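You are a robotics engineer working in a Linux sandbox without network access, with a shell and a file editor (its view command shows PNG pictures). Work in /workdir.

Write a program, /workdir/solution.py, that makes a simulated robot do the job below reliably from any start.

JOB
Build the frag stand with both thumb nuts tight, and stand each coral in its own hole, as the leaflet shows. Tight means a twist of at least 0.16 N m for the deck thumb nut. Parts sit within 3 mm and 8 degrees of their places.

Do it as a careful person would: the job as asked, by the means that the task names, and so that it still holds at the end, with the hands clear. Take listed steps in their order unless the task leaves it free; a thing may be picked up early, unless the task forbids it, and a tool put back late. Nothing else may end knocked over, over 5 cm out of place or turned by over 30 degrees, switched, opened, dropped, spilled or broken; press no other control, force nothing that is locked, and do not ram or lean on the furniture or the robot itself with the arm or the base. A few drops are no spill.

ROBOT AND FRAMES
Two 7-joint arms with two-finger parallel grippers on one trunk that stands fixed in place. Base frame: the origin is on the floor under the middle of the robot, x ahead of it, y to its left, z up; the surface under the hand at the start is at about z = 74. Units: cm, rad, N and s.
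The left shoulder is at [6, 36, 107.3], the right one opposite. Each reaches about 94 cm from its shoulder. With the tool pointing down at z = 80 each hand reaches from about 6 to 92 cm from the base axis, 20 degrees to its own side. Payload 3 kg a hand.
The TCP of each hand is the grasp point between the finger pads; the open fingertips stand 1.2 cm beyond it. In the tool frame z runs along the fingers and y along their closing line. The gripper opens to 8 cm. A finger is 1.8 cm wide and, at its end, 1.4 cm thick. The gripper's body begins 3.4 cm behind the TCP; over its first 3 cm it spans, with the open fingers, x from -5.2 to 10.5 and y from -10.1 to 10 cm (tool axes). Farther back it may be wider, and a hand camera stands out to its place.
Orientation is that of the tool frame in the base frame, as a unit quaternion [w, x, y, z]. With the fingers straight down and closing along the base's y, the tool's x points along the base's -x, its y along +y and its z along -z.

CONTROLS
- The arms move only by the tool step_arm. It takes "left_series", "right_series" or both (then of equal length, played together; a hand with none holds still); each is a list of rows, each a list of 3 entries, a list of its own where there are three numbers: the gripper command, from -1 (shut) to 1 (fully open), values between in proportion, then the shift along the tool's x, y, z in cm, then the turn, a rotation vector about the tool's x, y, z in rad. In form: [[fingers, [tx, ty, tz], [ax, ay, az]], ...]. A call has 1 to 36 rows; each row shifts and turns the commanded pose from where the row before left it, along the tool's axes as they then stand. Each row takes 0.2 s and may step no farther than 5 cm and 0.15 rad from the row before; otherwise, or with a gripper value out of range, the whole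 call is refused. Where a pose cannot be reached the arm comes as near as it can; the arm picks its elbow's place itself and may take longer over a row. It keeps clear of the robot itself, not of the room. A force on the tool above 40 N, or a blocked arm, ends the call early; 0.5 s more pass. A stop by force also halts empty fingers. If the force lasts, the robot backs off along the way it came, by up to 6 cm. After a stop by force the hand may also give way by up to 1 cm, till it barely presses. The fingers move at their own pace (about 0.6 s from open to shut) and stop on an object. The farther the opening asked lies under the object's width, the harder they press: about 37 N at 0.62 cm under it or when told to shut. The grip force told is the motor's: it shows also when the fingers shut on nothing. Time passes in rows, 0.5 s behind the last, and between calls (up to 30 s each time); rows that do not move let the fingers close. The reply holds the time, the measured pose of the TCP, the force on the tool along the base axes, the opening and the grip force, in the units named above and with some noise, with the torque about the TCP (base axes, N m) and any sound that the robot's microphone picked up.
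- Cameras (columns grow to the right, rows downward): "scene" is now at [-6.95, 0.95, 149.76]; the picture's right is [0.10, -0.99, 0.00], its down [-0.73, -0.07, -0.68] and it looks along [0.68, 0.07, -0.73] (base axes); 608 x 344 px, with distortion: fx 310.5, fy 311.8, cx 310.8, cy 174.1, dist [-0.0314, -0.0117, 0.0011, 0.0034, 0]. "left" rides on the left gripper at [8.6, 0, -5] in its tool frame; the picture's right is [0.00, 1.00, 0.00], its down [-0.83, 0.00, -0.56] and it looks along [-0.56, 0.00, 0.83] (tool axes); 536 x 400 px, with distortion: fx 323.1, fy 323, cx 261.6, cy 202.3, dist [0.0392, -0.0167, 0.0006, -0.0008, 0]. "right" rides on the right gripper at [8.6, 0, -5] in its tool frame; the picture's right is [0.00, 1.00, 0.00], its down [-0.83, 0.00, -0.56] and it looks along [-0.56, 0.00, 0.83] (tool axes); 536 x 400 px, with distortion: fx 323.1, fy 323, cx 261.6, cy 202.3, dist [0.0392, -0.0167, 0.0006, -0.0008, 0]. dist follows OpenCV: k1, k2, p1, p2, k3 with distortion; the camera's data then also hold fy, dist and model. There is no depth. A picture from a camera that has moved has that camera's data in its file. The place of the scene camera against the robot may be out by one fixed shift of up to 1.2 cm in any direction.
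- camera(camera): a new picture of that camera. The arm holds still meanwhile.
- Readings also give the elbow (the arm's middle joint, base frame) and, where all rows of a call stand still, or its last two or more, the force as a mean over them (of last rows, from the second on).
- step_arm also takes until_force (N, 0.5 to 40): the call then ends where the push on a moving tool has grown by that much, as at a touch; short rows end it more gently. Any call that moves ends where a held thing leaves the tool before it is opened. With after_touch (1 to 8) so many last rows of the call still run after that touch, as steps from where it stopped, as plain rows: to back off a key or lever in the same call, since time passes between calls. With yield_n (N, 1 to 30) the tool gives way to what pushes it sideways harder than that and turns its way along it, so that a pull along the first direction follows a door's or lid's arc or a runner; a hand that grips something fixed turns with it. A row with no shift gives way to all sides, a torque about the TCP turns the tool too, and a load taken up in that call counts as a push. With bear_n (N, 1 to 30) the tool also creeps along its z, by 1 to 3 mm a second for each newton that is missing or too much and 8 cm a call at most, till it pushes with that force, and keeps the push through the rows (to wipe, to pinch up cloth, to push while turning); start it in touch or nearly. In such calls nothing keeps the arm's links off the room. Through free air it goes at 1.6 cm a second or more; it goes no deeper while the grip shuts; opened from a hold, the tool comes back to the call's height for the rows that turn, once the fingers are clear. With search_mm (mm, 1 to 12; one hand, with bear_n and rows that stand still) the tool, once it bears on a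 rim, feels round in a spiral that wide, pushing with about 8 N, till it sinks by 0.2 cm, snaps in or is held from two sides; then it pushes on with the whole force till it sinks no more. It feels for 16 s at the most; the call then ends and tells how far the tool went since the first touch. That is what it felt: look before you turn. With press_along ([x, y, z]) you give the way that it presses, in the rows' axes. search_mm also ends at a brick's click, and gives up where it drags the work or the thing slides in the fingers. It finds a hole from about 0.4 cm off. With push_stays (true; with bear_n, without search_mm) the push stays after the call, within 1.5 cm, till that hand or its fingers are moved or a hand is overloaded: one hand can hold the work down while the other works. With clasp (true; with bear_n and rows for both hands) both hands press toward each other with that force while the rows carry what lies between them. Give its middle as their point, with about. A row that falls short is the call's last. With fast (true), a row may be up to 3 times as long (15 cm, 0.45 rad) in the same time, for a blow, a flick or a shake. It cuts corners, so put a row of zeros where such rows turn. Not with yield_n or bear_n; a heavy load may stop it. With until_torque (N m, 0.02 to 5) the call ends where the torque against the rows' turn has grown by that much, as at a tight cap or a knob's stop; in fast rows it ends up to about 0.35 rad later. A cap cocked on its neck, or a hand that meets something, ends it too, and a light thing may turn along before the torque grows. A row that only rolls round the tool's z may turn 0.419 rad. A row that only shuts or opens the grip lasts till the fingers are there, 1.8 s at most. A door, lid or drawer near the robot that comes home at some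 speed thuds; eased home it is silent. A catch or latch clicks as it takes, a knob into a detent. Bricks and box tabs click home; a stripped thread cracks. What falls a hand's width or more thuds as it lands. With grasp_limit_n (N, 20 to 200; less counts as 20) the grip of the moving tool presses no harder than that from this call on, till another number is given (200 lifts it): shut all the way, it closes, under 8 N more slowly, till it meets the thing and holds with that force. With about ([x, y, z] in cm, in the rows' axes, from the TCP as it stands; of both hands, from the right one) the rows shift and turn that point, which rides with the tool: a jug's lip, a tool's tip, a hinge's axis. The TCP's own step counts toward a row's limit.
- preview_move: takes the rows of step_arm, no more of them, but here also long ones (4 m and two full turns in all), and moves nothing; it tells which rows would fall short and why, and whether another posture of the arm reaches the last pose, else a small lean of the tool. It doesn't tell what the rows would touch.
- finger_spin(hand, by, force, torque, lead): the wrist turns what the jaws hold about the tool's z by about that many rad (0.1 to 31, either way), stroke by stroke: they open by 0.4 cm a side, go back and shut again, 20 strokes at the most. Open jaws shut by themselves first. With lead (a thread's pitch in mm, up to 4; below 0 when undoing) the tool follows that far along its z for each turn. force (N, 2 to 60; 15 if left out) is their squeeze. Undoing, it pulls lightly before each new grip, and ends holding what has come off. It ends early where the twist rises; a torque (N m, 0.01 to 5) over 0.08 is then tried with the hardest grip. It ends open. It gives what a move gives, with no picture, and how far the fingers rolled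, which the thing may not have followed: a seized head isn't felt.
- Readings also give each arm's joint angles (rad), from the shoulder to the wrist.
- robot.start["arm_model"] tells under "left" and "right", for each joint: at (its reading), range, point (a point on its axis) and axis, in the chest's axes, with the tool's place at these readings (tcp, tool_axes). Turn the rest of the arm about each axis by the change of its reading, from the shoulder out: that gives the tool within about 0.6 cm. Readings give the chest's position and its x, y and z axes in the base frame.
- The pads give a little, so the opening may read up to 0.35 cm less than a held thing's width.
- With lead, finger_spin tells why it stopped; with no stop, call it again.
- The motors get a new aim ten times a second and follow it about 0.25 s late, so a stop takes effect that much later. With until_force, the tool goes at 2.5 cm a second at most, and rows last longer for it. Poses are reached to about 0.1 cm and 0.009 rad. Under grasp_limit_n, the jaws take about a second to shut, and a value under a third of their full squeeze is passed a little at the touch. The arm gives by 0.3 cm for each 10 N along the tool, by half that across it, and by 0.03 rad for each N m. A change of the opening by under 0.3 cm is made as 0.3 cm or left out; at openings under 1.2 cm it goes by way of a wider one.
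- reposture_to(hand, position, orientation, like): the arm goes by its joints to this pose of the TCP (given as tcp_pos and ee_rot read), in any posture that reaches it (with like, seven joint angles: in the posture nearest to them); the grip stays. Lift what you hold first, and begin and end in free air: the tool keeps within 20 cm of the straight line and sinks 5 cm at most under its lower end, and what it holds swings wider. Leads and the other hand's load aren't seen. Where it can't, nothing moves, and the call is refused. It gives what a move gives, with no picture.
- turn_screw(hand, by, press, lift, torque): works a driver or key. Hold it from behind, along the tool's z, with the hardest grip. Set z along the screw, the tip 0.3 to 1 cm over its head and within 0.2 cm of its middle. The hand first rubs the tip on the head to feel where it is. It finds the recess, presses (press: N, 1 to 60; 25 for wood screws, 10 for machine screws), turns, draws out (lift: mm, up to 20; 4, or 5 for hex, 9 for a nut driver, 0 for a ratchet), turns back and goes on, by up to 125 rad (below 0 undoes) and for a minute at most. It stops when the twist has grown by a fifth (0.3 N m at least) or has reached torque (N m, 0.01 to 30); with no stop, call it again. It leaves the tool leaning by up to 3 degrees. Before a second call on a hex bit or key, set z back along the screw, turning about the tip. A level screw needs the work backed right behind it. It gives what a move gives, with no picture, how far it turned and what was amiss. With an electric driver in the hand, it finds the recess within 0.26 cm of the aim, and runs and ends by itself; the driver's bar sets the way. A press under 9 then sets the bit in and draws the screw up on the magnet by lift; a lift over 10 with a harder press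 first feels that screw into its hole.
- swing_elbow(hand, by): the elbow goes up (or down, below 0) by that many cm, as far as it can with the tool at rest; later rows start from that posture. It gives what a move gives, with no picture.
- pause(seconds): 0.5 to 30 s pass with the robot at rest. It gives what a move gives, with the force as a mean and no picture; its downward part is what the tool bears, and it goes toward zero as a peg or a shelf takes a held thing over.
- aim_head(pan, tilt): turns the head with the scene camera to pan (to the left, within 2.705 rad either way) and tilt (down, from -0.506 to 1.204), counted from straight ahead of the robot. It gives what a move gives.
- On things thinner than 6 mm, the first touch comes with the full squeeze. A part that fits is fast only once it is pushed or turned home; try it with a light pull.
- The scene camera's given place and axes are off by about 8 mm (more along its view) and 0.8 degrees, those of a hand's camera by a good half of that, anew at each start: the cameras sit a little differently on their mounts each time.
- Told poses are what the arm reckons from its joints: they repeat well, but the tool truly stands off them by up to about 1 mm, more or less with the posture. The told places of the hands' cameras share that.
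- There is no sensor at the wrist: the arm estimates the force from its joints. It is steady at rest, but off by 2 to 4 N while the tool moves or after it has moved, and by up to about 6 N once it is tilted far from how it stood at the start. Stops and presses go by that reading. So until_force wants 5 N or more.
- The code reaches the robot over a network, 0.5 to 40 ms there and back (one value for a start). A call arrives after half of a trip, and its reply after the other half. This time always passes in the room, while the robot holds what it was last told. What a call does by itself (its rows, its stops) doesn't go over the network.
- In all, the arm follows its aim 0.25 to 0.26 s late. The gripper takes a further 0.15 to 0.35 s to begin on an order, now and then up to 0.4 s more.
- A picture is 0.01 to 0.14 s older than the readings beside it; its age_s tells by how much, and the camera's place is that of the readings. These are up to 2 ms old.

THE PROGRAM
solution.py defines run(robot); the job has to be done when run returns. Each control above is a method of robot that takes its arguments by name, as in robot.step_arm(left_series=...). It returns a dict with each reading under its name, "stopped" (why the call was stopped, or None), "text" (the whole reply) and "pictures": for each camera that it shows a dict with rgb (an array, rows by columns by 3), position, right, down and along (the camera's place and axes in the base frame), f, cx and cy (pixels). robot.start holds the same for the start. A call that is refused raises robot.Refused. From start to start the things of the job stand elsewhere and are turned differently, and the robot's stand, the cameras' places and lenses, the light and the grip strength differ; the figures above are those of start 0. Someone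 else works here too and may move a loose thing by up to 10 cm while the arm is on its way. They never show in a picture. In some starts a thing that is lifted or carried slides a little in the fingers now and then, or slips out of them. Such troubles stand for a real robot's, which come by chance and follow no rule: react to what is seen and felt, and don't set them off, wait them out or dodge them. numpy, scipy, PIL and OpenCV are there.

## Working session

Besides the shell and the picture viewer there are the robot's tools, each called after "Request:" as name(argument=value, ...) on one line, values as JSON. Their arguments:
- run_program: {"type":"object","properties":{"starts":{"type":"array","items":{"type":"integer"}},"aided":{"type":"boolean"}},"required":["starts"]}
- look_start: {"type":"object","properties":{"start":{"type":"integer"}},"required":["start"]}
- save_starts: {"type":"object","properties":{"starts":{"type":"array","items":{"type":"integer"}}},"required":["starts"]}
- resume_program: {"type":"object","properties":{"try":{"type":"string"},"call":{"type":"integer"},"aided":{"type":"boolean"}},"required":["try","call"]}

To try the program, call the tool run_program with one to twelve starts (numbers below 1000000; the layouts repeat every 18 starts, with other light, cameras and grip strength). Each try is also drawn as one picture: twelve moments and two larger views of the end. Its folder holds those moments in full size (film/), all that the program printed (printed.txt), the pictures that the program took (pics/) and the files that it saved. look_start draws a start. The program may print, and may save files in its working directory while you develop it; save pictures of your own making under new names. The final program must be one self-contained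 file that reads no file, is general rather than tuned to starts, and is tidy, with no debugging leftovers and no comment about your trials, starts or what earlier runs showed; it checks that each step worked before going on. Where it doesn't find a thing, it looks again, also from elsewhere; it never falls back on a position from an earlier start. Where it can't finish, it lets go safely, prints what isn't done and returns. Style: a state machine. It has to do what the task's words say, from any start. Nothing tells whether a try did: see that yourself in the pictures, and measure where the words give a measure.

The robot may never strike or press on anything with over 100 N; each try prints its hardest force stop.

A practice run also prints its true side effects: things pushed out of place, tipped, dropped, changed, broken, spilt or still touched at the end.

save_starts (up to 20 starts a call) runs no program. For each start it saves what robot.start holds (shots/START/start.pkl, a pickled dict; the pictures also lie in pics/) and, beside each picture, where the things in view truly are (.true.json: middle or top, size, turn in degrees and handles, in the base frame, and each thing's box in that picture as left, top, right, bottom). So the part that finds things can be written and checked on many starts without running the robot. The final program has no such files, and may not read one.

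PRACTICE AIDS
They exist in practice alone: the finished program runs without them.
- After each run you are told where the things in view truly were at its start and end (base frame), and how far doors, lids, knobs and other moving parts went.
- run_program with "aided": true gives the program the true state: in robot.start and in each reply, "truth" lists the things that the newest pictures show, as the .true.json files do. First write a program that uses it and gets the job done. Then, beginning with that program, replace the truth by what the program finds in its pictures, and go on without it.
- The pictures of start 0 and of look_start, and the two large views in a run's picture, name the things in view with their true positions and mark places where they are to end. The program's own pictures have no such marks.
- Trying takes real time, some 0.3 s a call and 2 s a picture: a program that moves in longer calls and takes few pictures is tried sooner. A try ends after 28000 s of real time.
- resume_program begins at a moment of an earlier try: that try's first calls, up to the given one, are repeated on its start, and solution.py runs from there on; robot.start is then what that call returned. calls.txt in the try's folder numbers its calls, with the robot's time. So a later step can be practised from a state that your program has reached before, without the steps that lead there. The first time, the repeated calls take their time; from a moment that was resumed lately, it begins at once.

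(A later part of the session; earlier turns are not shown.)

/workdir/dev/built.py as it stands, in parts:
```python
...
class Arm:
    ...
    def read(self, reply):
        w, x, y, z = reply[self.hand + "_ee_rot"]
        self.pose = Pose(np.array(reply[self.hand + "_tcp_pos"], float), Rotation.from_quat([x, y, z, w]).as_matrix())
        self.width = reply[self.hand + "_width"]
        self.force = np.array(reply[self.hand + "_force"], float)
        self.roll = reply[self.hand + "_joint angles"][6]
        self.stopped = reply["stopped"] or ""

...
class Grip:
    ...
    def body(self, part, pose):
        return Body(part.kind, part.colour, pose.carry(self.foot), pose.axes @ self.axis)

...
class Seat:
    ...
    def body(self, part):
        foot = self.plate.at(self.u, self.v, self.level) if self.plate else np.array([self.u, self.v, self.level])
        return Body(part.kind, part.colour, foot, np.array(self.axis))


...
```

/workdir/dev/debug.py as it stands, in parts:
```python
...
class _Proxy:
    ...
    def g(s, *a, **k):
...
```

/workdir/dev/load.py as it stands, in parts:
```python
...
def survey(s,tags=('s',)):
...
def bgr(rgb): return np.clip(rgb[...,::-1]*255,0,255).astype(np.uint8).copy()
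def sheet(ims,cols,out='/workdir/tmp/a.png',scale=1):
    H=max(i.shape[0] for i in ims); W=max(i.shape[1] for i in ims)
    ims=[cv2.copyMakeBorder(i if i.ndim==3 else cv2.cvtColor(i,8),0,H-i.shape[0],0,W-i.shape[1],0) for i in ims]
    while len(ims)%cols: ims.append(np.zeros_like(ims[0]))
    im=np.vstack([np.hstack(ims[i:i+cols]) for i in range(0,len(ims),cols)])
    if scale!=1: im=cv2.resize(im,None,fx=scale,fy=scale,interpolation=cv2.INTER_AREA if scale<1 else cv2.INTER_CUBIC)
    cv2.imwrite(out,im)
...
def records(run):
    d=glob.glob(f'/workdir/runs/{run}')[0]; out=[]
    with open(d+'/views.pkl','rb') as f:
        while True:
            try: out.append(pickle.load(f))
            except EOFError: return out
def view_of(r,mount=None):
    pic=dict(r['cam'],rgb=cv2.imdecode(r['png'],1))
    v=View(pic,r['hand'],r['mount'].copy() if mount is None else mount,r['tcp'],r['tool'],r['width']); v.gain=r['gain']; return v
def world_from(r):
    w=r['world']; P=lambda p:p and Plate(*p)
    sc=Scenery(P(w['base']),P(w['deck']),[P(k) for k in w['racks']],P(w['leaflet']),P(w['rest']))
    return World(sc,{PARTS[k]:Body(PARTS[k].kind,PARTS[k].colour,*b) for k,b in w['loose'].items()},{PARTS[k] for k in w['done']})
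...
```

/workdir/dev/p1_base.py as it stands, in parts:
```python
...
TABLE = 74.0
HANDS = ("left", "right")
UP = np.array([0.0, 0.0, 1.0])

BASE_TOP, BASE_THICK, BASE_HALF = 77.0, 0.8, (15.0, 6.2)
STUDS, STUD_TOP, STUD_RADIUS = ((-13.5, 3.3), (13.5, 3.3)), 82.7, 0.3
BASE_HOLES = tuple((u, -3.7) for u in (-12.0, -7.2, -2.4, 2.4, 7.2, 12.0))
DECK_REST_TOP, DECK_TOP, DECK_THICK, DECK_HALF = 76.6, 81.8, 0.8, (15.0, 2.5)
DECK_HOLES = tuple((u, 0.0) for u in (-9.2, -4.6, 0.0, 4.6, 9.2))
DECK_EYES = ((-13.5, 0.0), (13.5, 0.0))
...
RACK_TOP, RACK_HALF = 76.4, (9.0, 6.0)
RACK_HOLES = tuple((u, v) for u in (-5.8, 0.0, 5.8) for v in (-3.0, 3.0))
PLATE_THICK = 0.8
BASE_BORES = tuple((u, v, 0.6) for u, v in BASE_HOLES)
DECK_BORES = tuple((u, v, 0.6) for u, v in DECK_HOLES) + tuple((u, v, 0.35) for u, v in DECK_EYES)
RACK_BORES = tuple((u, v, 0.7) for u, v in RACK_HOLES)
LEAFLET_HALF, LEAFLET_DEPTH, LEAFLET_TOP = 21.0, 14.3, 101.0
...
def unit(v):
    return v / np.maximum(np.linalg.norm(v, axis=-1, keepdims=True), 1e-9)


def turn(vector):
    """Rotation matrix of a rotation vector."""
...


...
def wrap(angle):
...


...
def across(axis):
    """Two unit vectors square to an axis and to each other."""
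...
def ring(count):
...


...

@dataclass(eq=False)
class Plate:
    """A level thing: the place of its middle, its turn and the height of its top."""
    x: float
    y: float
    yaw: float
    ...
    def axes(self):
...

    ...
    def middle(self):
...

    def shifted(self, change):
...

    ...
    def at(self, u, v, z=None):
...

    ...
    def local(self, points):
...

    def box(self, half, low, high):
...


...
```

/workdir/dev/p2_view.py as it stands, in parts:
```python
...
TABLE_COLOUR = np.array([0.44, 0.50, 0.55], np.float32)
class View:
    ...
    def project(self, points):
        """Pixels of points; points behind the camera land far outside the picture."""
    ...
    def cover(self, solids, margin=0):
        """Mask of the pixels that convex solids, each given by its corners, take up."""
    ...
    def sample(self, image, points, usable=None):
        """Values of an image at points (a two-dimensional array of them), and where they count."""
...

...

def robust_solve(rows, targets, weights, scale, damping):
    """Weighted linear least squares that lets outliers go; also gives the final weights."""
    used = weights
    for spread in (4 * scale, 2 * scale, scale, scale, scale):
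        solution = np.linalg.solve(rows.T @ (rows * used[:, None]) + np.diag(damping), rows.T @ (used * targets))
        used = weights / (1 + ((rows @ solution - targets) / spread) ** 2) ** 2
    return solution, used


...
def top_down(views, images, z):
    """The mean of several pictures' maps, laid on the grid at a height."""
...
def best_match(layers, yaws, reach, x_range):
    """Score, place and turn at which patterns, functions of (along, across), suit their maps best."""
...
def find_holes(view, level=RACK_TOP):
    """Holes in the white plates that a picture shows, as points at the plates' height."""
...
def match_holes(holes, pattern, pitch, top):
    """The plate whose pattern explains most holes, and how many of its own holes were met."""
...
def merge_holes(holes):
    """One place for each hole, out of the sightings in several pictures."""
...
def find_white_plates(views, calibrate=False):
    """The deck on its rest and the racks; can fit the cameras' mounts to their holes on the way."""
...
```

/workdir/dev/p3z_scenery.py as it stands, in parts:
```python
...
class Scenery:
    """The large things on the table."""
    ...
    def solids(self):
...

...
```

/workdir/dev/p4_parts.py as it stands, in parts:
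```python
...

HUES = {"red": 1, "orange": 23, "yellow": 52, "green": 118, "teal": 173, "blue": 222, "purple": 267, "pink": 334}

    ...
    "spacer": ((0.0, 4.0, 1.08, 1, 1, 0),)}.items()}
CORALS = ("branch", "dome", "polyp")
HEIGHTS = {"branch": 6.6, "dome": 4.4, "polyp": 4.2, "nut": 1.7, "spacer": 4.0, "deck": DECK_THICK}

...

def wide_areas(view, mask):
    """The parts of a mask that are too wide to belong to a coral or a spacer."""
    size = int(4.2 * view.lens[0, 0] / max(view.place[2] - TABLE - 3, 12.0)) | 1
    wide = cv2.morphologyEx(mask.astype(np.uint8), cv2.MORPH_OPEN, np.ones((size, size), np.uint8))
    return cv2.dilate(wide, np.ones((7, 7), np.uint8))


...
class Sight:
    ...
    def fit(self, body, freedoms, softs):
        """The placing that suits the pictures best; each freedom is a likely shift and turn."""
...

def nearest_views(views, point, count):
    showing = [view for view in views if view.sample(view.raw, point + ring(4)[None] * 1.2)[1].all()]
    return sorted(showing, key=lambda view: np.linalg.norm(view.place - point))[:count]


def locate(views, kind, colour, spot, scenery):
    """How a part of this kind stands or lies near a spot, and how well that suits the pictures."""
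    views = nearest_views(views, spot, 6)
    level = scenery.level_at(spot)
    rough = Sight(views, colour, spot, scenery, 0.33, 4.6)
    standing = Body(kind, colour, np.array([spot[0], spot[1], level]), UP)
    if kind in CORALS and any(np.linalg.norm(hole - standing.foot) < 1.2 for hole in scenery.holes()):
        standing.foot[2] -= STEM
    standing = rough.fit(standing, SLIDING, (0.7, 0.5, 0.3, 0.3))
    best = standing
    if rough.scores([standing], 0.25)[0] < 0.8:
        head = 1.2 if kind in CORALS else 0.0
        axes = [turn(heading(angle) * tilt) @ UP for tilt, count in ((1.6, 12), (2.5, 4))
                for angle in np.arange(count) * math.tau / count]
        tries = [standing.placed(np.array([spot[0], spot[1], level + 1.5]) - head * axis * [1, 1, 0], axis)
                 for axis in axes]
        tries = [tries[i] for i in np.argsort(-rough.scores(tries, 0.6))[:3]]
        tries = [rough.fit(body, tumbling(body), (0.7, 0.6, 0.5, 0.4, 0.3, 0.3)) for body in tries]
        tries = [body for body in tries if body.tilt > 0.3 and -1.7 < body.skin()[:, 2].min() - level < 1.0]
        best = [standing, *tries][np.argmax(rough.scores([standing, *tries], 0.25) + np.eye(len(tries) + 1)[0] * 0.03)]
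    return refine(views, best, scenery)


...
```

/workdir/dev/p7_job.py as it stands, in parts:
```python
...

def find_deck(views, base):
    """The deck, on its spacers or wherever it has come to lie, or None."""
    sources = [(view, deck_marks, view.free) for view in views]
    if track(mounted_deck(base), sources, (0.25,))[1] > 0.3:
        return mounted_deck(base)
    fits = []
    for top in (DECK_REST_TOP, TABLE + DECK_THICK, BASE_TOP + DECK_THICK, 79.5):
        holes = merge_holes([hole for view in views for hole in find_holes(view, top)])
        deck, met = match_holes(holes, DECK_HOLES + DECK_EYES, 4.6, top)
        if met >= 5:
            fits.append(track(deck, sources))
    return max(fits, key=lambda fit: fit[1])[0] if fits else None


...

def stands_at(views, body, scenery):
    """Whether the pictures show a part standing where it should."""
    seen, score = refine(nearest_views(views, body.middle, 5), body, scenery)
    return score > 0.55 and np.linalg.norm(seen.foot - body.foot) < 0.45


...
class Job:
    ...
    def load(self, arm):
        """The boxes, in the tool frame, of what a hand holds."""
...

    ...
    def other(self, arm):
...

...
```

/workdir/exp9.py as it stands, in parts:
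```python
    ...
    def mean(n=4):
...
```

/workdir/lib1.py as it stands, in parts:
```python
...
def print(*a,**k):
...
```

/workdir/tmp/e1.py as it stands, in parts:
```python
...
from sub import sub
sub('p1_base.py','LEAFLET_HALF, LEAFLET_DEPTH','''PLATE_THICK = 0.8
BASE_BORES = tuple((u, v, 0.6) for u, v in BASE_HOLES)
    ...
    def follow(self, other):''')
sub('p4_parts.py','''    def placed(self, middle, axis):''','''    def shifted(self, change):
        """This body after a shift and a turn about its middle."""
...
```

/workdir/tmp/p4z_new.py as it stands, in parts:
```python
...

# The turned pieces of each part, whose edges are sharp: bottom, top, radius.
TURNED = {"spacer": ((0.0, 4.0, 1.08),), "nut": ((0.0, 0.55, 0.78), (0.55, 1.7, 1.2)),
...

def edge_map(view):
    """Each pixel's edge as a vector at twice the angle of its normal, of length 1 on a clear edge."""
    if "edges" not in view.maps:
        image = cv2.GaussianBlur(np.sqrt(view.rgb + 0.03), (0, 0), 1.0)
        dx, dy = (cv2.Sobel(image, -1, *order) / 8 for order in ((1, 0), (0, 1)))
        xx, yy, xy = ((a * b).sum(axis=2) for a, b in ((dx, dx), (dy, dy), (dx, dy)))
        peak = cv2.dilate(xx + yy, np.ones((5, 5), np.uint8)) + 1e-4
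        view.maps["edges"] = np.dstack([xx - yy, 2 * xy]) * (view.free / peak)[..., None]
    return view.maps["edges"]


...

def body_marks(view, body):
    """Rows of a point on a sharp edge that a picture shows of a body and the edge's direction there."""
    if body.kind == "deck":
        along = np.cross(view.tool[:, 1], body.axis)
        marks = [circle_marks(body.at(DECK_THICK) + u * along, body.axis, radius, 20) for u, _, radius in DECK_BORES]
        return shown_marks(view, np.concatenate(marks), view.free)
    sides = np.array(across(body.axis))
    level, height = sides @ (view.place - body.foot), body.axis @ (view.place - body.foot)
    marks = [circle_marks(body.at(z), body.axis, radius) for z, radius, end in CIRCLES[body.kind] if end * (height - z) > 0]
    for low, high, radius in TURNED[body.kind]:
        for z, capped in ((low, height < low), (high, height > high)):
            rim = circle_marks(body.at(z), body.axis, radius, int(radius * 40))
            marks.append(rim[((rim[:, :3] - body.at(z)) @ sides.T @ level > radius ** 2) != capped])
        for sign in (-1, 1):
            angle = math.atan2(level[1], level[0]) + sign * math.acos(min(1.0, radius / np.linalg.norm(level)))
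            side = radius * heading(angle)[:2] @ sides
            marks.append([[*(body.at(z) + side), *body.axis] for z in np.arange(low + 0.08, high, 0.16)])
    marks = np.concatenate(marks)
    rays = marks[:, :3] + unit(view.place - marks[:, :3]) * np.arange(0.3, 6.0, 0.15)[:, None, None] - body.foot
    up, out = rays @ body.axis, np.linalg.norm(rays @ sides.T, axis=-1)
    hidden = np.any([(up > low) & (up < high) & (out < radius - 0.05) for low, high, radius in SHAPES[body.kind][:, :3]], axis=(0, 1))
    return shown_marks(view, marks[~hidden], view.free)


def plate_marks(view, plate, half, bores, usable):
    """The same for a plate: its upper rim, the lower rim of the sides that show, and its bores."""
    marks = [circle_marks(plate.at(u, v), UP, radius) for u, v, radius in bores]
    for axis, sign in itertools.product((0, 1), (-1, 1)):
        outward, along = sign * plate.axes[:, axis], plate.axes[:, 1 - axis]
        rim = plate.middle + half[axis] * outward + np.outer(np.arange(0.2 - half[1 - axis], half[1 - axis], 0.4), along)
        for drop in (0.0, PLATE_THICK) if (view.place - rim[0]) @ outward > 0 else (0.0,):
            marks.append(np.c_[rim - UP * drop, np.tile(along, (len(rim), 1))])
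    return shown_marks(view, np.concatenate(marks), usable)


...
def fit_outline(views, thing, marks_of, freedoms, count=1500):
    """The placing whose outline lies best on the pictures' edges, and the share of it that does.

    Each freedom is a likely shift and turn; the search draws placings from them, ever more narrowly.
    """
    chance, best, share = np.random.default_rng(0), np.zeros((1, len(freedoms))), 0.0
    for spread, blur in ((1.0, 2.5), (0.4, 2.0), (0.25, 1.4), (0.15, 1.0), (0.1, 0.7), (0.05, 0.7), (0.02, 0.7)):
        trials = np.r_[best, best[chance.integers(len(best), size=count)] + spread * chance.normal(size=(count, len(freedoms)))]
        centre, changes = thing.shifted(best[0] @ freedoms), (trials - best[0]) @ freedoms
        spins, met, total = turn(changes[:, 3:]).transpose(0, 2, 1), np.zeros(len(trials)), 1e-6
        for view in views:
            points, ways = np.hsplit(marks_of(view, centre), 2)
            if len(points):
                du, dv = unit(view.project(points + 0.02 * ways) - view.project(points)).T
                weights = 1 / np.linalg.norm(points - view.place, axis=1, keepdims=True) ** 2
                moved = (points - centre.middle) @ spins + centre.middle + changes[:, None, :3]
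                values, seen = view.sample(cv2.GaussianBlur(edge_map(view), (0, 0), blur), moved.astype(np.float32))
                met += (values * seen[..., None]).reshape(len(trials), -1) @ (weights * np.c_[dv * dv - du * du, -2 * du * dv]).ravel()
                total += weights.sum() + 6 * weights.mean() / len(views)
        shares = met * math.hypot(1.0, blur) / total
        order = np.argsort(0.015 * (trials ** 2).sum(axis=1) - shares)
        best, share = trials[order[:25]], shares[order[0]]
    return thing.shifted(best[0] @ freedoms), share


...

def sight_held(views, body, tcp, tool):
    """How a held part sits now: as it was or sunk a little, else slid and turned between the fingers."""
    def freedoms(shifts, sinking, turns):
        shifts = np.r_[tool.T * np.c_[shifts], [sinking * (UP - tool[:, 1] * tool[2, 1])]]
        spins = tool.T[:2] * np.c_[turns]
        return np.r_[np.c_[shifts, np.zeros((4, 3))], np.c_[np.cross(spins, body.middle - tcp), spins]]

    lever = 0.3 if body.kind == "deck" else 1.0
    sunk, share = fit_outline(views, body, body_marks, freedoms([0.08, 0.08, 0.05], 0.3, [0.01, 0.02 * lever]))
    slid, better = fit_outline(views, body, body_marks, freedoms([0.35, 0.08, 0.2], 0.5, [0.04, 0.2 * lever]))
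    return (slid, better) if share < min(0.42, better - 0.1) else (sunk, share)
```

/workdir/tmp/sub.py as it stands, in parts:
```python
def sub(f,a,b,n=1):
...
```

Request:
run_program(starts=[72], aided=true)

```text
start 72: the program ran to its end; ended at 293 s after 273 calls; force stops 0; side effects: none; picture: runs/027_start72/film.png
truly, at the start (base frame, cm): frag stand base middle [68.7, 6.7, 78.3], turned -66.0 degrees; upper deck middle [51.5, 2.1, 76.2], turned -87.0 degrees; deck spacer middle [55.2, 42.7, 76.0], turned -155.0 degrees; deck spacer middle [46.5, -1.0, 76.0], turned 99.0 degrees; purple branch coral middle [83.6, -20.1, 77.3], turned -142.0 degrees; green branch coral middle [64.2, -14.4, 77.3], turned 150.0 degrees; pink branch coral middle [78.8, 31.0, 77.3], turned -120.0 degrees; blue branch coral middle [58.5, -37.1, 77.3], turned -151.0 degrees; yellow branch coral middle [51.4, -16.9, 77.3], turned -61.0 degrees; red dome coral middle [52.1, 22.2, 76.2], turned -117.0 degrees; green polyp coral middle [72.8, -13.3, 76.1], turned -105.0 degrees; teal dome coral middle [48.2, 28.0, 76.2], turned 102.0 degrees; orange polyp coral middle [53.8, 28.0, 76.1], turned -169.0 degrees; yellow dome coral middle [50.9, -22.4, 76.2], turned 19.0 degrees; purple polyp coral middle [81.1, 39.4, 76.1], turned -93.0 degrees; deck thumb nut middle [78.4, 44.8, 74.8], turned 36.0 degrees
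truly, at the end (base frame, cm): frag stand base middle [68.7, 6.7, 78.3], turned -66.0 degrees; upper deck middle [51.5, 2.1, 76.2], turned -87.0 degrees; deck spacer middle [55.2, 42.7, 76.0], turned -155.0 degrees; deck spacer middle [46.5, -1.0, 76.0], turned 99.0 degrees; green branch coral middle [64.1, -14.5, 77.3], turned 151.0 degrees; pink branch coral middle [78.8, 31.0, 77.3], turned -120.0 degrees; blue branch coral middle [58.5, -37.1, 77.3], turned -151.0 degrees; yellow branch coral middle [51.4, -17.0, 77.3], turned -61.0 degrees; red dome coral middle [52.1, 22.2, 76.2], turned -117.0 degrees; teal dome coral middle [48.2, 28.0, 76.2], turned 102.0 degrees; orange polyp coral middle [53.8, 28.0, 76.1], turned -169.0 degrees; yellow dome coral middle [50.9, -22.4, 76.2], turned 19.0 degrees; purple polyp coral middle [81.1, 39.4, 76.1], turned -93.0 degrees; deck thumb nut middle [78.4, 44.8, 74.8], turned 36.0 degrees; deck thumb nut middle [52.2, -32.6, 74.8], turned -42.0 degrees; coral holder middle [68.1, -23.4, 75.2], turned -87.0 degrees
purple branch coral 0 right pick z 77.20 [((-0.16), (-0.5)), ((-0.16), (2.0)), ((-0.16), (3.6)), ((-0.18), (7.0)), ((-0.2), (8.6))]
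purple branch coral -20 right pick z 77.23 [((-0.13), (0.8)), ((-0.27), (-0.2)), ((-0.43), (0.5)), ((-0.44), (2.2)), ((-0.44), (4.0)), ((-0.43), (6.8)), ((-0.43), (7.9))]
purple branch coral 20 right pick z 77.23 [((-0.09), (-0.9)), ((-0.14), (1.7)), ((-0.14), (3.9)), ((-0.14), (5.5)), ((-0.13), (7.5))]
green branch coral 0 right pick z 77.20 [((-0.09), (0.7)), ((-0.17), (2.3)), ((-0.19), (4.1)), ((-0.21), (4.8)), ((-0.21), (7.2))]
green branch coral -20 right pick z 77.23 [((-0.14), (1.3)), ((-0.23), (1.6)), ((-0.37), (1.2)), ((-0.47), (2.0)), ((-0.49), (3.8)), ((-0.52), (6.2)), ((-0.57), (9.3))]
green branch coral 20 right pick z 77.23 [((-0.18), (0.2)), ((-0.2), (4.6)), ((-0.2), (6.6)), ((-0.25), (6.9)), ((-0.27), (8.5))]
pink branch coral 0 left pick z 77.20 [((-0.13), (3.7)), ((-0.13), (5.3)), ((-0.15), (6.6)), ((-0.15), (9.5))]
pink branch coral -20 left pick z 77.23 [((-0.08), (4.4)), ((-0.08), (6.7)), ((-0.08), (8.3))]
pink branch coral 20 left pick z 77.23 [((-0.19), (1.5)), ((-0.3), (1.5)), ((-0.52), (1.2)), ((-0.59), (1.4)), ((-0.59), (3.3)), ((-0.62), (5.2)), ((-0.62), (7.1))]
blue branch coral 0 right pick z 77.20 [((-0.17), (-1.4)), ((-0.18), (1.6)), ((-0.18), (5.8)), ((-0.16), (7.9))]
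blue branch coral -20 right pick z 77.23 [((-0.09), (-0.3)), ((-0.23), (-0.8)), ((-0.28), (1.6)), ((-0.28), (4.2)), ((-0.28), (6.4)), ((-0.28), (8.8))]
blue branch coral 20 right pick z 77.23 [((-0.1), (-0.2)), ((-0.24), (0.3)), ((-0.33), (-0.3)), ((-0.49), (0.3)), ((-0.49), (2.9)), ((-0.49), (7.5))]
yellow branch coral 0 right pick z 77.20 [((-0.16), (-0.9)), ((-0.21), (3.6)), ((-0.2), (6.0)), ((-0.19), (11.0))]
yellow branch coral -20 right pick z 77.23 [((-0.17), (2.7)), ((-0.17), (5.0)), ((-0.16), (7.6))]
yellow branch coral 20 right pick z 77.23 [((-0.2), (-1.2)), ((-0.3), (0.2)), ((-0.45), (-0.2)), ((-0.51), (2.5)), ((-0.52), (4.4)), ((-0.53), (6.3)), ((-0.59), (6.8))]
```

```bash
cd /workdir && cat tmp/t11.py tmp/par.sh; grep -n 'survey\|TROUBLE\|plan' runs/024_start75/log.txt | cut -c1-170 | head -40; python3 - <<'EOF'
import sys; sys.path.insert(0,'/workdir/dev')
from load import *
import itertools
for run in ('024_start75','024_start84','024_start85','024_start87','023_start72'):
    R=records(run); print(run,[(g[0][0],g[-1][0]) for g in ([x for x in G] for k,G in itertools.groupby(enumerate(R),lambda x:x[1]['state']) if k=='survey')])
EOF
```

```text
import sys; sys.path.insert(0,'/workdir/dev')
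from load import *
for s in [int(a) for a in sys.argv[1:]] or STARTS:
    views,truth,sc=scene_of(s); t=time.time(); out=[]; errs=[]; scores=[]; known=[]
    for colour,kinds in KINDS.items():
        for kind,f in zip(kinds,find_bodies(views,colour,kinds,sc,known if colour=='black' else ())):
            T=true_of(truth,colour,kind)
            if f is None: out.append(f'MISSING {colour} {kind}'); continue
            b,score=f; known=known+[b]; tt=min(T,key=lambda t:np.linalg.norm(b.middle-t['centre'])); e=b.middle-tt['centre']; scores.append(score)
            if kind=='nut' and len(T)==1 and np.linalg.norm(e)>3: 
                if score<.8 or b.tilt: out.append(f'nut2 {b.middle} {score:.2f} tilt {b.tilt:.2f}')
                continue
            errs.append(np.linalg.norm(e[:2]))
            if np.linalg.norm(e)>.3 or tt['tilt'] or b.tilt or score<.75: out.append(f'{colour} {kind} {e} {score:.2f} tilt {np.degrees(b.tilt):.0f}/{tt["tilt"]}')
    print(s,'%.1fs'%(time.time()-t),'err med %.2f max %.2f'%(np.median(errs),max(errs)),'score min %.2f med %.2f'%(min(scores),np.median(scores)),*out,sep=' | ')
#!/bin/bash
export OMP_NUM_THREADS=1 OPENBLAS_NUM_THREADS=1
python3 $1 54 55 56 57 58 59 60 61 > tmp/o1 2>&1 &
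sleep 1.5; python3 $1 62 63 64 65 48 49 50 51 53 > tmp/o2 2>&1; wait; cat tmp/o1 tmp/o2
1:   0.0 c0 == survey 
40:  43.2 c34    plan black spacer left lean 0 cost 0.2 open 3.75 at [79.43 21.15 74.  ] tilt 0 home
81:  95.0 c56    plan black spacer left lean 0 cost 0.0 open 3.75 at [44.03  1.95 74.  ] tilt 0 home
120: 120.3 c77    plan white deck left lean 0 cost 3.4 open 5.36 at [49.95  4.46 75.8 ] tilt 0 home
161: 141.5 c98    plan blue nut left lean 0 cost 0.3 open 4.0 at [51.48 33.78 74.  ] tilt 0 home
269: 415.1 c191 !! TROUBLE tighten a nut does not come tight score 0.96 share [0.83, 0.83]
273: 419.4 c193 == survey 
303: 443.3 c218    plan blue nut left lean 0 cost 0.0 open 4.0 at [62.16 14.82 81.8 ] tilt 0 home
326: 482.0 c231    plan blue nut right lean 0 cost 0.3 open 4.0 at [ 75.99 -37.02  74.  ] tilt 0 home
346: 499.2 c245 !! TROUBLE carry the right arm was stopped: stopped in row 3 (right hand): the held thing left the tool; the commanded pose is now the measured one score 
350: 503.0 c247 == survey 
380: 525.8 c272    plan blue nut right lean 0 cost 1.6 open 4.0 at [ 63.26 -41.73  74.  ] tilt 0 home
465: 626.7 c338 !! TROUBLE start_nut the right hand does not hold the blue nut as it should score 0.93 share [0.76, 0.76]
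491: 643.6 c352    plan blue nut left lean 0 cost 2.1 open 4.0 at [74.  0. 74.] tilt 0 home
496: 655.1 c355 !! TROUBLE approach the blue nut is not where it was score 0.49 share [0.76, 0.76]
499: 658.5 c356 == survey 
529: 684.7 c381    plan blue nut left lean 0 cost 2.9 open 4.0 at [74.1   0.15 74.  ] tilt 0 home
534: 706.3 c384 !! TROUBLE approach the blue nut is not where it was score 0.5 share [0.57, 0.58]
537: 710.5 c385 == survey 
567: 735.8 c410    plan blue nut right lean 0 cost 4.4 open 4.0 at [74.13  0.17 74.  ] tilt 0 home
572: 756.1 c413 !! TROUBLE approach the blue nut is not where it was score 0.45 share [0.51, 0.58]
575: 759.6 c414 == survey 
605: 785.1 c439    plan blue nut left lean 0 cost 4.4 open 4.0 at [74.12  0.14 74.  ] tilt 0 home
610: 807.0 c442 !! TROUBLE approach the blue nut is not where it was score 0.48 share [0.53, 0.57]
613: 810.5 c443 == survey 
643: 835.8 c468    plan blue nut right lean 0 cost 5.9 open 4.0 at [74.11  0.15 74.  ] tilt 0 home
648: 857.2 c471 !! TROUBLE approach the blue nut is not where it was score 0.46 share [0.5, 0.55]
651: 860.6 c472 == survey 
681: 887.3 c497    plan blue nut left lean 0 cost 6.0 open 4.0 at [74.11  0.14 74.  ] tilt 0 home
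686: 910.2 c500 !! TROUBLE approach the blue nut is not where it was score 0.5 share [0.47, 0.55]
689: 913.6 c501 == survey 
719: 938.9 c526    plan blue nut right lean 0 cost 7.2 open 4.0 at [74.17  0.03 74.  ] tilt 0 home
724: 962.1 c529 !! TROUBLE approach the blue nut is not where it was score 0.44 share [0.38, 0.4]
727: 965.5 c530 == survey 
757: 988.2 c555    plan blue branch coral right lean -10 cost 0.4 open 4.45 at [78.45 -1.19 74.  ] tilt 0 ('RACK', array([ 65.93, -24.49,  74.8 ]))
800:1038.3 c579    plan teal dome coral left lean 10 cost 0.7 open 4.45 at [70.95  5.89 74.  ] tilt 0 ('RACK', array([58.28, 34.18, 74.8 ]))
845:1076.2 c605    plan green branch coral left lean 0 cost 1.1 open 4.45 at [71.32 -6.86 74.  ] tilt 0 ('RACK', array([70.11, 28.45, 74.8 ]))
885:1112.1 c626    plan green polyp coral right lean -10 cost 0.6 open 4.45 at [79.78 -7.66 74.  ] tilt 0 ('RACK', array([58.38, 28.12, 74.8 ]))
927:1156.2 c649 !! TROUBLE choose no way to go on was found score 0.91 share [0.46, 0.47]
929:1156.2 c649 == survey 
024_start75 [(0, 19), (39, 54), (60, 75), (85, 100), (102, 117), (119, 134), (136, 151), (153, 168), (170, 185), (187, 202), (223, 260)]
024_start84 [(0, 19), (114, 151)]
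024_start85 [(0, 19), (87, 102), (171, 208)]
024_start87 [(0, 19), (41, 56), (79, 94)]
023_start72 [(0, 19), (26, 41)]
```

```bash
cd /workdir && git -C /workdir status >/dev/null 2>&1; mkdir -p tmp/old && cp dev/p*.py tmp/old/ && rm dev/p4z_outline.py dev/p3z_scenery.py && cat > dev/p3_plates.py <<'EOF'
# ---------------------------------------------------------------- fitting outlines
# An outline is given as marks: rows of a point on an edge and the edge's direction there.

def edge_map(view):
    """Each pixel's edge as a vector at twice the angle of its normal, of length 1 on a clear edge."""
    if "edges" not in view.maps:
        image = cv2.GaussianBlur(np.sqrt(view.rgb + 0.03), (0, 0), 1.0)
        dx, dy = (cv2.Sobel(image, -1, *order) / 8 for order in ((1, 0), (0, 1)))
        xx, yy, xy = ((a * b).sum(axis=2) for a, b in ((dx, dx), (dy, dy), (dx, dy)))
        peak = cv2.dilate(xx + yy, np.ones((5, 5), np.uint8)) + 1e-4
        view.maps["edges"] = np.dstack([xx - yy, 2 * xy]) * (view.free / peak)[..., None]
    return view.maps["edges"]


def circle_marks(middle, axis, radius, count=40):
    spokes = ring(count)[:, :2] @ np.array(across(axis))
    return np.c_[middle + radius * spokes, np.cross(axis, spokes)]


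def shown_marks(view, marks, usable):
    return marks[view.sample(view.raw, marks[None, :, :3], usable)[1][0]]


def fit_outline(views, thing, outline, freedoms, count=1500):
    """The placing whose outline lies best on the pictures' edges, and the share of it that does.

    Each freedom is a likely shift and turn; the search draws placings from them, ever more narrowly.
    """
    chance, best, share = np.random.default_rng(0), np.zeros((1, len(freedoms))), 0.0
    for spread, blur in ((1.0, 2.5), (0.4, 2.0), (0.25, 1.4), (0.15, 1.0), (0.1, 0.7), (0.05, 0.7), (0.02, 0.7)):
        draws = best[chance.integers(len(best), size=count)] + spread * chance.normal(size=(count, len(freedoms)))
        trials = np.r_[best, draws]
        centre, changes = thing.shifted(best[0] @ freedoms), (trials - best[0]) @ freedoms
        spins, met, total = turn(changes[:, 3:]).transpose(0, 2, 1), np.zeros(len(trials)), 1e-6
        for view in views:
            points, ways = np.hsplit(outline(view, centre), 2)
            if len(points):
                du, dv = unit(view.project(points + 0.02 * ways) - view.project(points)).T
                weights = np.linalg.norm(points - view.place, axis=1, keepdims=True) ** -2
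                wanted = weights * np.c_[dv * dv - du * du, -2 * du * dv]
                moved = (points - centre.middle) @ spins + centre.middle + changes[:, None, :3]
                values, seen = view.sample(cv2.GaussianBlur(edge_map(view), (0, 0), blur), moved)
                met += (values * seen[..., None]).reshape(len(trials), -1) @ wanted.ravel()
                total += weights.sum() + 6 * weights.mean() / len(views)
        shares = met * math.hypot(1.0, blur) / total
        order = np.argsort(0.015 * (trials ** 2).sum(axis=1) - shares)
        best, share = trials[order[:25]], shares[order[0]]
    return thing.shifted(best[0] @ freedoms), share


# ---------------------------------------------------------------- the large things

def mounted_deck(base):
    return Plate(*base.at(0.0, STUDS[0][1])[:2], base.yaw, DECK_TOP)


def plate_marks(view, plate, half, bores, usable):
    """A plate's upper rim, the lower rim of the sides that show, and its bores."""
    marks = [circle_marks(plate.at(u, v), UP, radius) for u, v, radius in bores]
    for axis, sign in itertools.product((0, 1), (-1, 1)):
        outward, along = sign * plate.axes[:, axis], plate.axes[:, 1 - axis]
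        steps = np.arange(0.2 - half[1 - axis], half[1 - axis], 0.4)
        rim = plate.middle + half[axis] * outward + np.outer(steps, along)
        for drop in (0.0, THICK) if (view.place - rim[0]) @ outward > 0 else (0.0,):
            marks.append(np.c_[rim - UP * drop, np.tile(along, (len(rim), 1))])
    return shown_marks(view, np.concatenate(marks), usable)


def base_outline(view, base):
    return plate_marks(view, base, BASE_HALF, BASE_BORES, view.clear)


def deck_outline(view, deck):
    return plate_marks(view, deck, DECK_HALF, DECK_BORES, view.clear)


def rack_outline(view, rack):
    return plate_marks(view, rack, RACK_HALF, RACK_BORES, view.clear)


def stand_outline(view, base):
    """The base together with the deck on it."""
    deck = mounted_deck(base)
    beside = view.clear & ~view.cover([deck.box(DECK_HALF, DECK_TOP - THICK, DECK_TOP)], 2)
    return np.r_[plate_marks(view, base, BASE_HALF, BASE_BORES, beside), deck_outline(view, deck)]


def fit_plate(views, plate, outline, shift=0.25, angle=0.012, pivot=None):
    """Fit a plate that is likely to be off by a shift, and by an angle round a pivot."""
    lever = np.zeros(3) if pivot is None else plate.middle - pivot
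    freedoms = np.r_[np.eye(6)[:2] * shift, [[*np.cross(UP * angle, lever), *UP * angle]]]
    return fit_outline(views, plate, outline, freedoms, int(100 + 900 * shift / math.sqrt(len(views))))


def track_plate(view, plate, outline, pivot):
    """Where a close picture shows a plate: about where it was, unless it clearly has been pushed."""
    near, share = fit_plate([view], plate, outline, pivot=pivot)
    far, better = fit_plate([view], fit_plate([view], plate, outline, 1.0, 0.05, pivot)[0], outline, pivot=pivot)
    pushed = better > share + 0.1 and np.linalg.norm(far.local(pivot) - plate.local(pivot)) < 2.2
    return (far, better) if pushed else (near, share)


def rectangle(half, middle=0.0):
    """The pattern of a rectangle that stands out from what is round it."""
    def pattern(u, v):
        outside = np.maximum(abs(u) - half[0], abs(v - middle) - half[1])
        return (outside < 0) - 0.7 * ((outside > 0.4) & (outside < 2.0))
    return pattern


def find_stand(views):
    """The base, or None, and the deck if that is mounted on it."""
    dark, spots, white = [], [], []
    for view in views:
        blue = cv2.GaussianBlur(view.rgb[..., 2] / TABLE_COLOUR[2], (0, 0), 0.8)
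        around = cv2.morphologyEx(blue, cv2.MORPH_CLOSE, np.ones((23, 23), np.uint8))
        dark.append(np.clip((0.8 - blue) * 4, 0, 1))
        spots.append(np.clip(3 * (0.9 - blue / (around + 0.01)), 0, 1) * (around < 1.0))
        white.append(np.clip((view.rgb.min(axis=2) / TABLE_COLOUR[0] - 1.1) * 4, 0, 1))

    def holes(u, v):
        gap = np.min([np.hypot(u - hole[0], v - hole[1]) for hole in BASE_HOLES], axis=0)
        return (gap < 0.55) - 0.3 * ((gap > 0.9) & (gap < 1.35))

    plate = (top_down(views, dark, BASE_TOP), rectangle(BASE_HALF))
    guesses = ((base_outline, (top_down(views, spots, BASE_TOP), holes)),
               (stand_outline, (top_down(views, white, DECK_TOP), rectangle(DECK_HALF, STUDS[0][1]))))
    fits = []
    for outline, layer in guesses:
        base = Plate(*best_match([plate, layer], np.radians(np.arange(-180, 180, 3)), 19, (40, 88))[1:], BASE_TOP)
        showing = nearest_views(views, base.middle, 8)
        fits.append(fit_plate(showing, fit_plate(showing, base, outline, 0.8, 0.03)[0], outline))
    base, share = max(fits, key=lambda fit: fit[1])
    return base if share > 0.3 else None, mounted_deck(base) if share > fits[0][1] else None


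def find_loose_deck(views):
    """The deck on its rest or wherever it has come to lie, or None."""
    fits = []
    for top in (DECK_REST_TOP, TABLE + THICK, BASE_TOP + THICK, 79.5):
        holes = merge_holes([hole for view in views for hole in find_holes(view, top)])
        deck, met = match_holes(holes, DECK_HOLES + DECK_EYES, 4.6, top)
        if met >= 5:
            fits.append(fit_plate(views, deck, deck_outline))
    return max(fits, key=lambda fit: fit[1])[0] if fits else None


def find_leaflet(views, solids):
    """The middle of the leaflet's front edge, turned so that `across` points up the board, or None."""
    papers = []
    for view in views:
        rgb = cv2.GaussianBlur(view.rgb, (0, 0), 0.8)
        blueness = (rgb[..., 2] - rgb[..., 0]) / (rgb[..., 2] + rgb[..., 0] + 0.05)
        papers.append(np.clip((0.06 - blueness) / 0.04, -1, 1) * (view.raw.max(axis=2) < 245) * ~view.cover(solids, 2))

    def pattern(u, v):
        width = abs(u) < LEAFLET_HALF
        beside = (abs(u) > LEAFLET_HALF + 0.5) & (abs(u) < LEAFLET_HALF + 6)
        return (width & (v > 0) & (v < 4)) * 1.0 - (width & (v < 0) & (v > -3)) - 2.0 * (beside & (abs(v - 1) < 3))

    layers = [(top_down(views, papers, TABLE), pattern)]
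    score, x, y, yaw = best_match(layers, np.radians(np.arange(-126, -53)), 29, (60, 106))
    return Plate(x, y, yaw, LEAFLET_TOP) if score > 0.25 else None


EOF
cat tmp/old/p3z_scenery.py >> dev/p3_plates.py
cat >> dev/p3_plates.py <<'EOF'
def find_scenery(views, known=None):
    """The large things, or None. Unless they are known from earlier, the cameras are calibrated too."""
    deck, racks = find_white_plates(views, calibrate=not known)
    rest = known.rest if known else deck and replace(deck, top=deck.top - THICK)
    for rack in known.racks if known else ():
        rack, share = fit_plate(nearest_views(views, rack.middle, 6), rack, rack_outline, 0.5, 0.03)
        if share > 0.3 and len(racks) < 2 and all(np.linalg.norm(rack.middle - other.middle) > 11 for other in racks):
            racks.append(rack)
    base, mounted = find_stand(views)
    deck = mounted or (find_loose_deck(views) if known else deck)
    if not base or not deck:
        return None
    scenery = Scenery(base, deck, racks, None, rest)
    scenery.leaflet = find_leaflet(views, scenery.solids()) or known and known.leaflet
    return scenery


EOF
python3 - <<'EOF'
import sys,re,glob; sys.path.insert(0,'/workdir/tmp')
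from sub import sub
new=open('/workdir/tmp/p4z_new.py').read()
def part(a,b): return new[new.index(a):new.index(b) if b else None]
sub('p4_parts.py','CORALS = ("branch", "dome", "polyp")\n','')
sub('p4_parts.py','HUES = {','CORALS = ("branch", "dome", "polyp")\nHUES = {')
sub('p4_parts.py','\n\n\n@dataclass\nclass Body','\n'+part('# The turned pieces','\n\n\ndef edge_map')+'\n\n\n@dataclass\nclass Body')
sub('p4_parts.py','def wide_areas',part('def body_marks','def plate_marks').replace('Rows of a point on a sharp edge that a picture shows of a body and the edge\'s direction there.','The sharp edges that a picture shows of a body.')+'def wide_areas')
open('/workdir/dev/p4_parts.py','a').write(part('def sight_held',None))
s=open('/workdir/dev/p4_parts.py').read(); nv=s[s.index('def nearest_views'):s.index('def locate')]
sub('p4_parts.py',nv,''); sub('p2_view.py','def robust_solve',nv+'def robust_solve')
s=open('/workdir/dev/p7_job.py').read(); sub('p7_job.py',s[s.index('def find_deck'):s.index('def stands_at')],'')
sub('p1_base.py','BASE_TOP, BASE_THICK, BASE_HALF = 77.0, 0.8, (15.0, 6.2)','THICK = 0.8\nBASE_TOP, BASE_HALF = 77.0, (15.0, 6.2)')
sub('p1_base.py','DECK_TOP, DECK_THICK, DECK_HALF = 76.6, 81.8, 0.8,','DECK_TOP, DECK_HALF = 76.6, 81.8,')
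sub('p1_base.py','PLATE_THICK = 0.8\n','')
for f in glob.glob('/workdir/dev/p*.py'):
    s=open(f).read(); open(f,'w').write(s.replace('DECK_THICK','THICK').replace('body_marks','body_outline'))
EOF
cat >> dev/load.py <<'EOF'
import itertools
def surveys(run):
    R=records(run); out=[]
    for k,G in itertools.groupby(enumerate(R),lambda x:x[1]['state']):
        G=list(G)
        if k=='survey':
            G=G[:20 if G[0][0]==0 else 16]; nxt=R[min(G[-1][0]+1,len(R)-1)]
            mounts={h:next((r['mount'] for r in R[::-1] if r['hand']==h)).copy() for h in HANDS}
            truth={}
            for _,r in G:
                for t in r['truth'] or []:
                    L=truth.setdefault(t['name'],[])
                    if not any(np.linalg.norm(np.subtract(o['centre'],t['centre']))<1 for o in L): L.append(t)
            out.append((G[0][0],[view_of(r,mounts[r['hand']]) for _,r in G],world_from(G[0][1]) if G[0][1]['world'] else None,truth))
    return out
EOF
cat > tmp/t42.py <<'EOF'
import sys; sys.path.insert(0,'/workdir/dev')
from load import *
log=[]; f0=S.fit_plate
def fp(*a,**k):
    r=f0(*a,**k); log.append(round(float(r[1]),2)); return r
S.fit_plate=fp
def rep(tag,views,known,t,old):
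    t0=time.time(); log.clear(); sc=find_scenery(views,known)
    if not sc: print(tag,'NONE',log); return
    b=sc.base; print(tag,'%.1fs'%(time.time()-t0),b.middle[:2]-t['centre'][:2],'%.1f'%math.degrees(wrap(b.yaw-math.radians(t['yaw']))),sc.mounted,sc.deck.top,len(sc.racks),log,'leaf',old and sc.leaflet and (old.local(sc.leaflet.middle)[:2],round(math.degrees(sc.leaflet.yaw-old.yaw),1)))
for a in sys.argv[1:]:
    if '_' in a:
        for i,views,w,truth in surveys(a): rep(f'{a} {i}',views,w and w.scenery,truth['frag stand base'][0],w and w.scenery.leaflet)
    else:
        views,truth=survey(int(a)); old=pickle.load(open(f'/workdir/tmp/scene{a}.pkl','rb'))[0].leaflet; rep(a,views,None,truth['frag stand base'],old)
EOF
bash tmp/par.sh tmp/t42.py; export OMP_NUM_THREADS=1; (python3 tmp/t42.py 024_start85 023_start72 024_start84 024_start87 > tmp/o1.txt 2>&1 & sleep 1; python3 tmp/t42.py  024_start75 > tmp/o2.txt 2>&1; wait); cat tmp/o1.txt tmp/o2.txt
```

```text
54 4.5s [ 0.03 -0.06] -0.3 False 76.6 2 [0.66, 0.66, 0.34, 0.34] leaf (array([ 0.6 , -0.13]), 0.1)
55 4.4s [ 0.01 -0.05] -0.0 False 76.6 2 [0.67, 0.67, 0.32, 0.32] leaf (array([-0.01, -0.15]), -0.3)
56 4.4s [ 0.1  -0.04] -0.4 False 76.6 2 [0.64, 0.64, 0.34, 0.34] leaf (array([-0.61,  0.12]), 0.2)
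57 4.7s [ 0.04 -0.01] -0.4 False 76.6 2 [0.62, 0.62, 0.28, 0.28] leaf (array([-0.12, -0.12]), -0.4)
58 4.4s [-0.01 -0.01] -0.1 False 76.6 2 [0.65, 0.65, 0.33, 0.33] leaf (array([ 0.57, -0.01]), -0.3)
59 4.5s [-0.06 -0.11] 0.1 False 76.6 2 [0.6, 0.6, 0.26, 0.26] leaf (array([-0.11, -0.19]), -0.1)
60 4.3s [0.03 0.1 ] -0.0 False 76.6 2 [0.63, 0.63, 0.33, 0.33] leaf (array([-0.04, -0.13]), 0.4)
61 4.0s [-0.07  0.03] 0.2 False 76.6 2 [0.67, 0.68, 0.35, 0.35] leaf (array([-0.32,  0.11]), -0.5)
62 4.9s [ 0.04 -0.13] -0.0 False 76.6 2 [0.62, 0.62, 0.31, 0.31] leaf (array([-0.12, -0.04]), -0.3)
63 4.4s [ 0.01 -0.04] -0.0 False 76.6 2 [0.66, 0.66, 0.33, 0.33] leaf (array([0.16, 0.08]), -0.5)
64 4.4s [ 0.01 -0.08] 0.1 False 76.6 2 [0.6, 0.6, 0.15, 0.15] leaf (array([-0.13,  0.2 ]), 0.2)
65 4.2s [ 0.06 -0.08] -0.4 False 76.6 2 [0.69, 0.69, 0.16, 0.16] leaf (array([0.18, 0.03]), 0.6)
48 3.2s [-0.06 -0.14] -0.3 False 76.6 2 [0.65, 0.65, 0.31, 0.31] leaf (array([-0.22,  0.01]), 0.1)
49 2.8s [-0.06 -0.  ] -0.3 False 76.6 2 [0.69, 0.69, 0.15, 0.15] leaf (array([-0.05, -0.06]), -0.5)
50 2.8s [-0.08 -0.02] -0.0 False 76.6 2 [0.61, 0.61, 0.32, 0.32] leaf (array([-0.38, -0.11]), 0.4)
51 3.2s [-0.07 -0.07] -0.2 False 76.6 2 [0.67, 0.67, 0.33, 0.33] leaf (array([-0.29,  0.12]), -0.3)
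53 2.8s [-0.05 -0.  ] -0.4 False 76.6 2 [0.63, 0.63, 0.3, 0.3] leaf (array([0.85, 0.12]), 0.5)
024_start85 0 4.9s [-0.02 -0.04] -0.2 False 76.6 2 [0.61, 0.61, 0.14, 0.14] leaf None
024_start85 87 NONE [0.47, 0.49, 0.42, 0.42, 0.38, 0.38]
024_start85 171 4.9s [ 0.05 -0.01] 0.3 True 81.8 2 [0.46, 0.49, 0.23, 0.24, 0.33, 0.33] leaf (array([0.33, 0.08]), -0.5)
023_start72 0 4.3s [-0.07  0.09] -0.2 False 76.6 2 [0.65, 0.65, 0.18, 0.18] leaf None
023_start72 26 6.7s [-0.02  0.08] -0.3 False 76.6 2 [0.47, 0.48, 0.63, 0.63, 0.17, 0.17, 0.72, 0.18, 0.15, 0.06] leaf (array([ 0.79, -0.02]), 0.1)
024_start84 0 4.2s [-0.02 -0.08] -0.0 False 76.6 2 [0.66, 0.66, 0.32, 0.32] leaf None
024_start84 114 4.6s [ 0.02 -0.09] 0.1 True 81.8 2 [0.45, 0.43, 0.22, 0.23, 0.33, 0.33] leaf (array([0.72, 0.03]), -0.8)
024_start87 0 4.3s [-0.09 -0.02] -0.2 False 76.6 2 [0.65, 0.65, 0.33, 0.33] leaf None
024_start87 41 6.5s [-0.06  0.05] -0.1 False 76.6 2 [0.34, 0.46, 0.64, 0.64, 0.33, 0.33, 0.69, 0.18, 0.17, 0.08] leaf (array([-0.03,  0.21]), 0.6)
024_start87 79 4.8s [0.03 0.12] -0.2 True 81.8 2 [0.34, 0.46, 0.57, 0.57, 0.61, 0.61] leaf (array([-0.09,  0.07]), 0.3)
024_start75 0 4.8s [0.06 0.02] -0.5 False 76.6 2 [0.63, 0.63, 0.3, 0.3] leaf None
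024_start75 39 5.1s [0.03 0.02] 0.5 True 81.8 2 [0.45, 0.47, 0.52, 0.52, 0.62, 0.62] leaf (array([-0.29, -0.15]), -0.4)
024_start75 60 5.2s [ 0.02 -0.02] 0.5 True 81.8 2 [0.45, 0.47, 0.52, 0.52, 0.62, 0.62] leaf (array([-0.27, -0.13]), -0.4)
024_start75 85 5.1s [ 0.01 -0.03] 0.5 True 81.8 2 [0.44, 0.46, 0.52, 0.52, 0.61, 0.61] leaf (array([-0.25, -0.12]), -0.4)
024_start75 102 5.1s [ 0.03 -0.02] 0.5 True 81.8 2 [0.43, 0.47, 0.52, 0.52, 0.61, 0.61] leaf (array([-0.2 , -0.12]), -0.4)
024_start75 119 5.0s [ 0.03 -0.03] 0.5 True 81.8 2 [0.45, 0.46, 0.52, 0.52, 0.61, 0.61] leaf (array([-0.23, -0.12]), -0.4)
024_start75 136 5.4s [ 0.03 -0.03] 0.5 True 81.8 2 [0.44, 0.47, 0.5, 0.5, 0.58, 0.59] leaf (array([-0.22, -0.14]), -0.4)
024_start75 153 5.1s [ 0.03 -0.04] 0.5 True 81.8 2 [0.43, 0.47, 0.51, 0.51, 0.53, 0.59] leaf (array([0.23, 0.22]), -0.4)
024_start75 170 5.2s [ 0.04 -0.12] 0.4 True 81.8 2 [0.44, 0.44, 0.49, 0.49, 0.56, 0.56] leaf (array([0.19, 0.19]), -0.4)
024_start75 187 5.2s [ 0.04 -0.11] 0.4 True 81.8 2 [0.43, 0.45, 0.48, 0.48, 0.56, 0.56] leaf (array([-0.32,  0.1 ]), -0.0)
024_start75 223 5.0s [ 0.01 -0.11] 0.4 True 81.8 2 [0.3, 0.4, 0.33, 0.33, 0.58, 0.58] leaf (array([-0.34,  0.08]), -0.1)
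```

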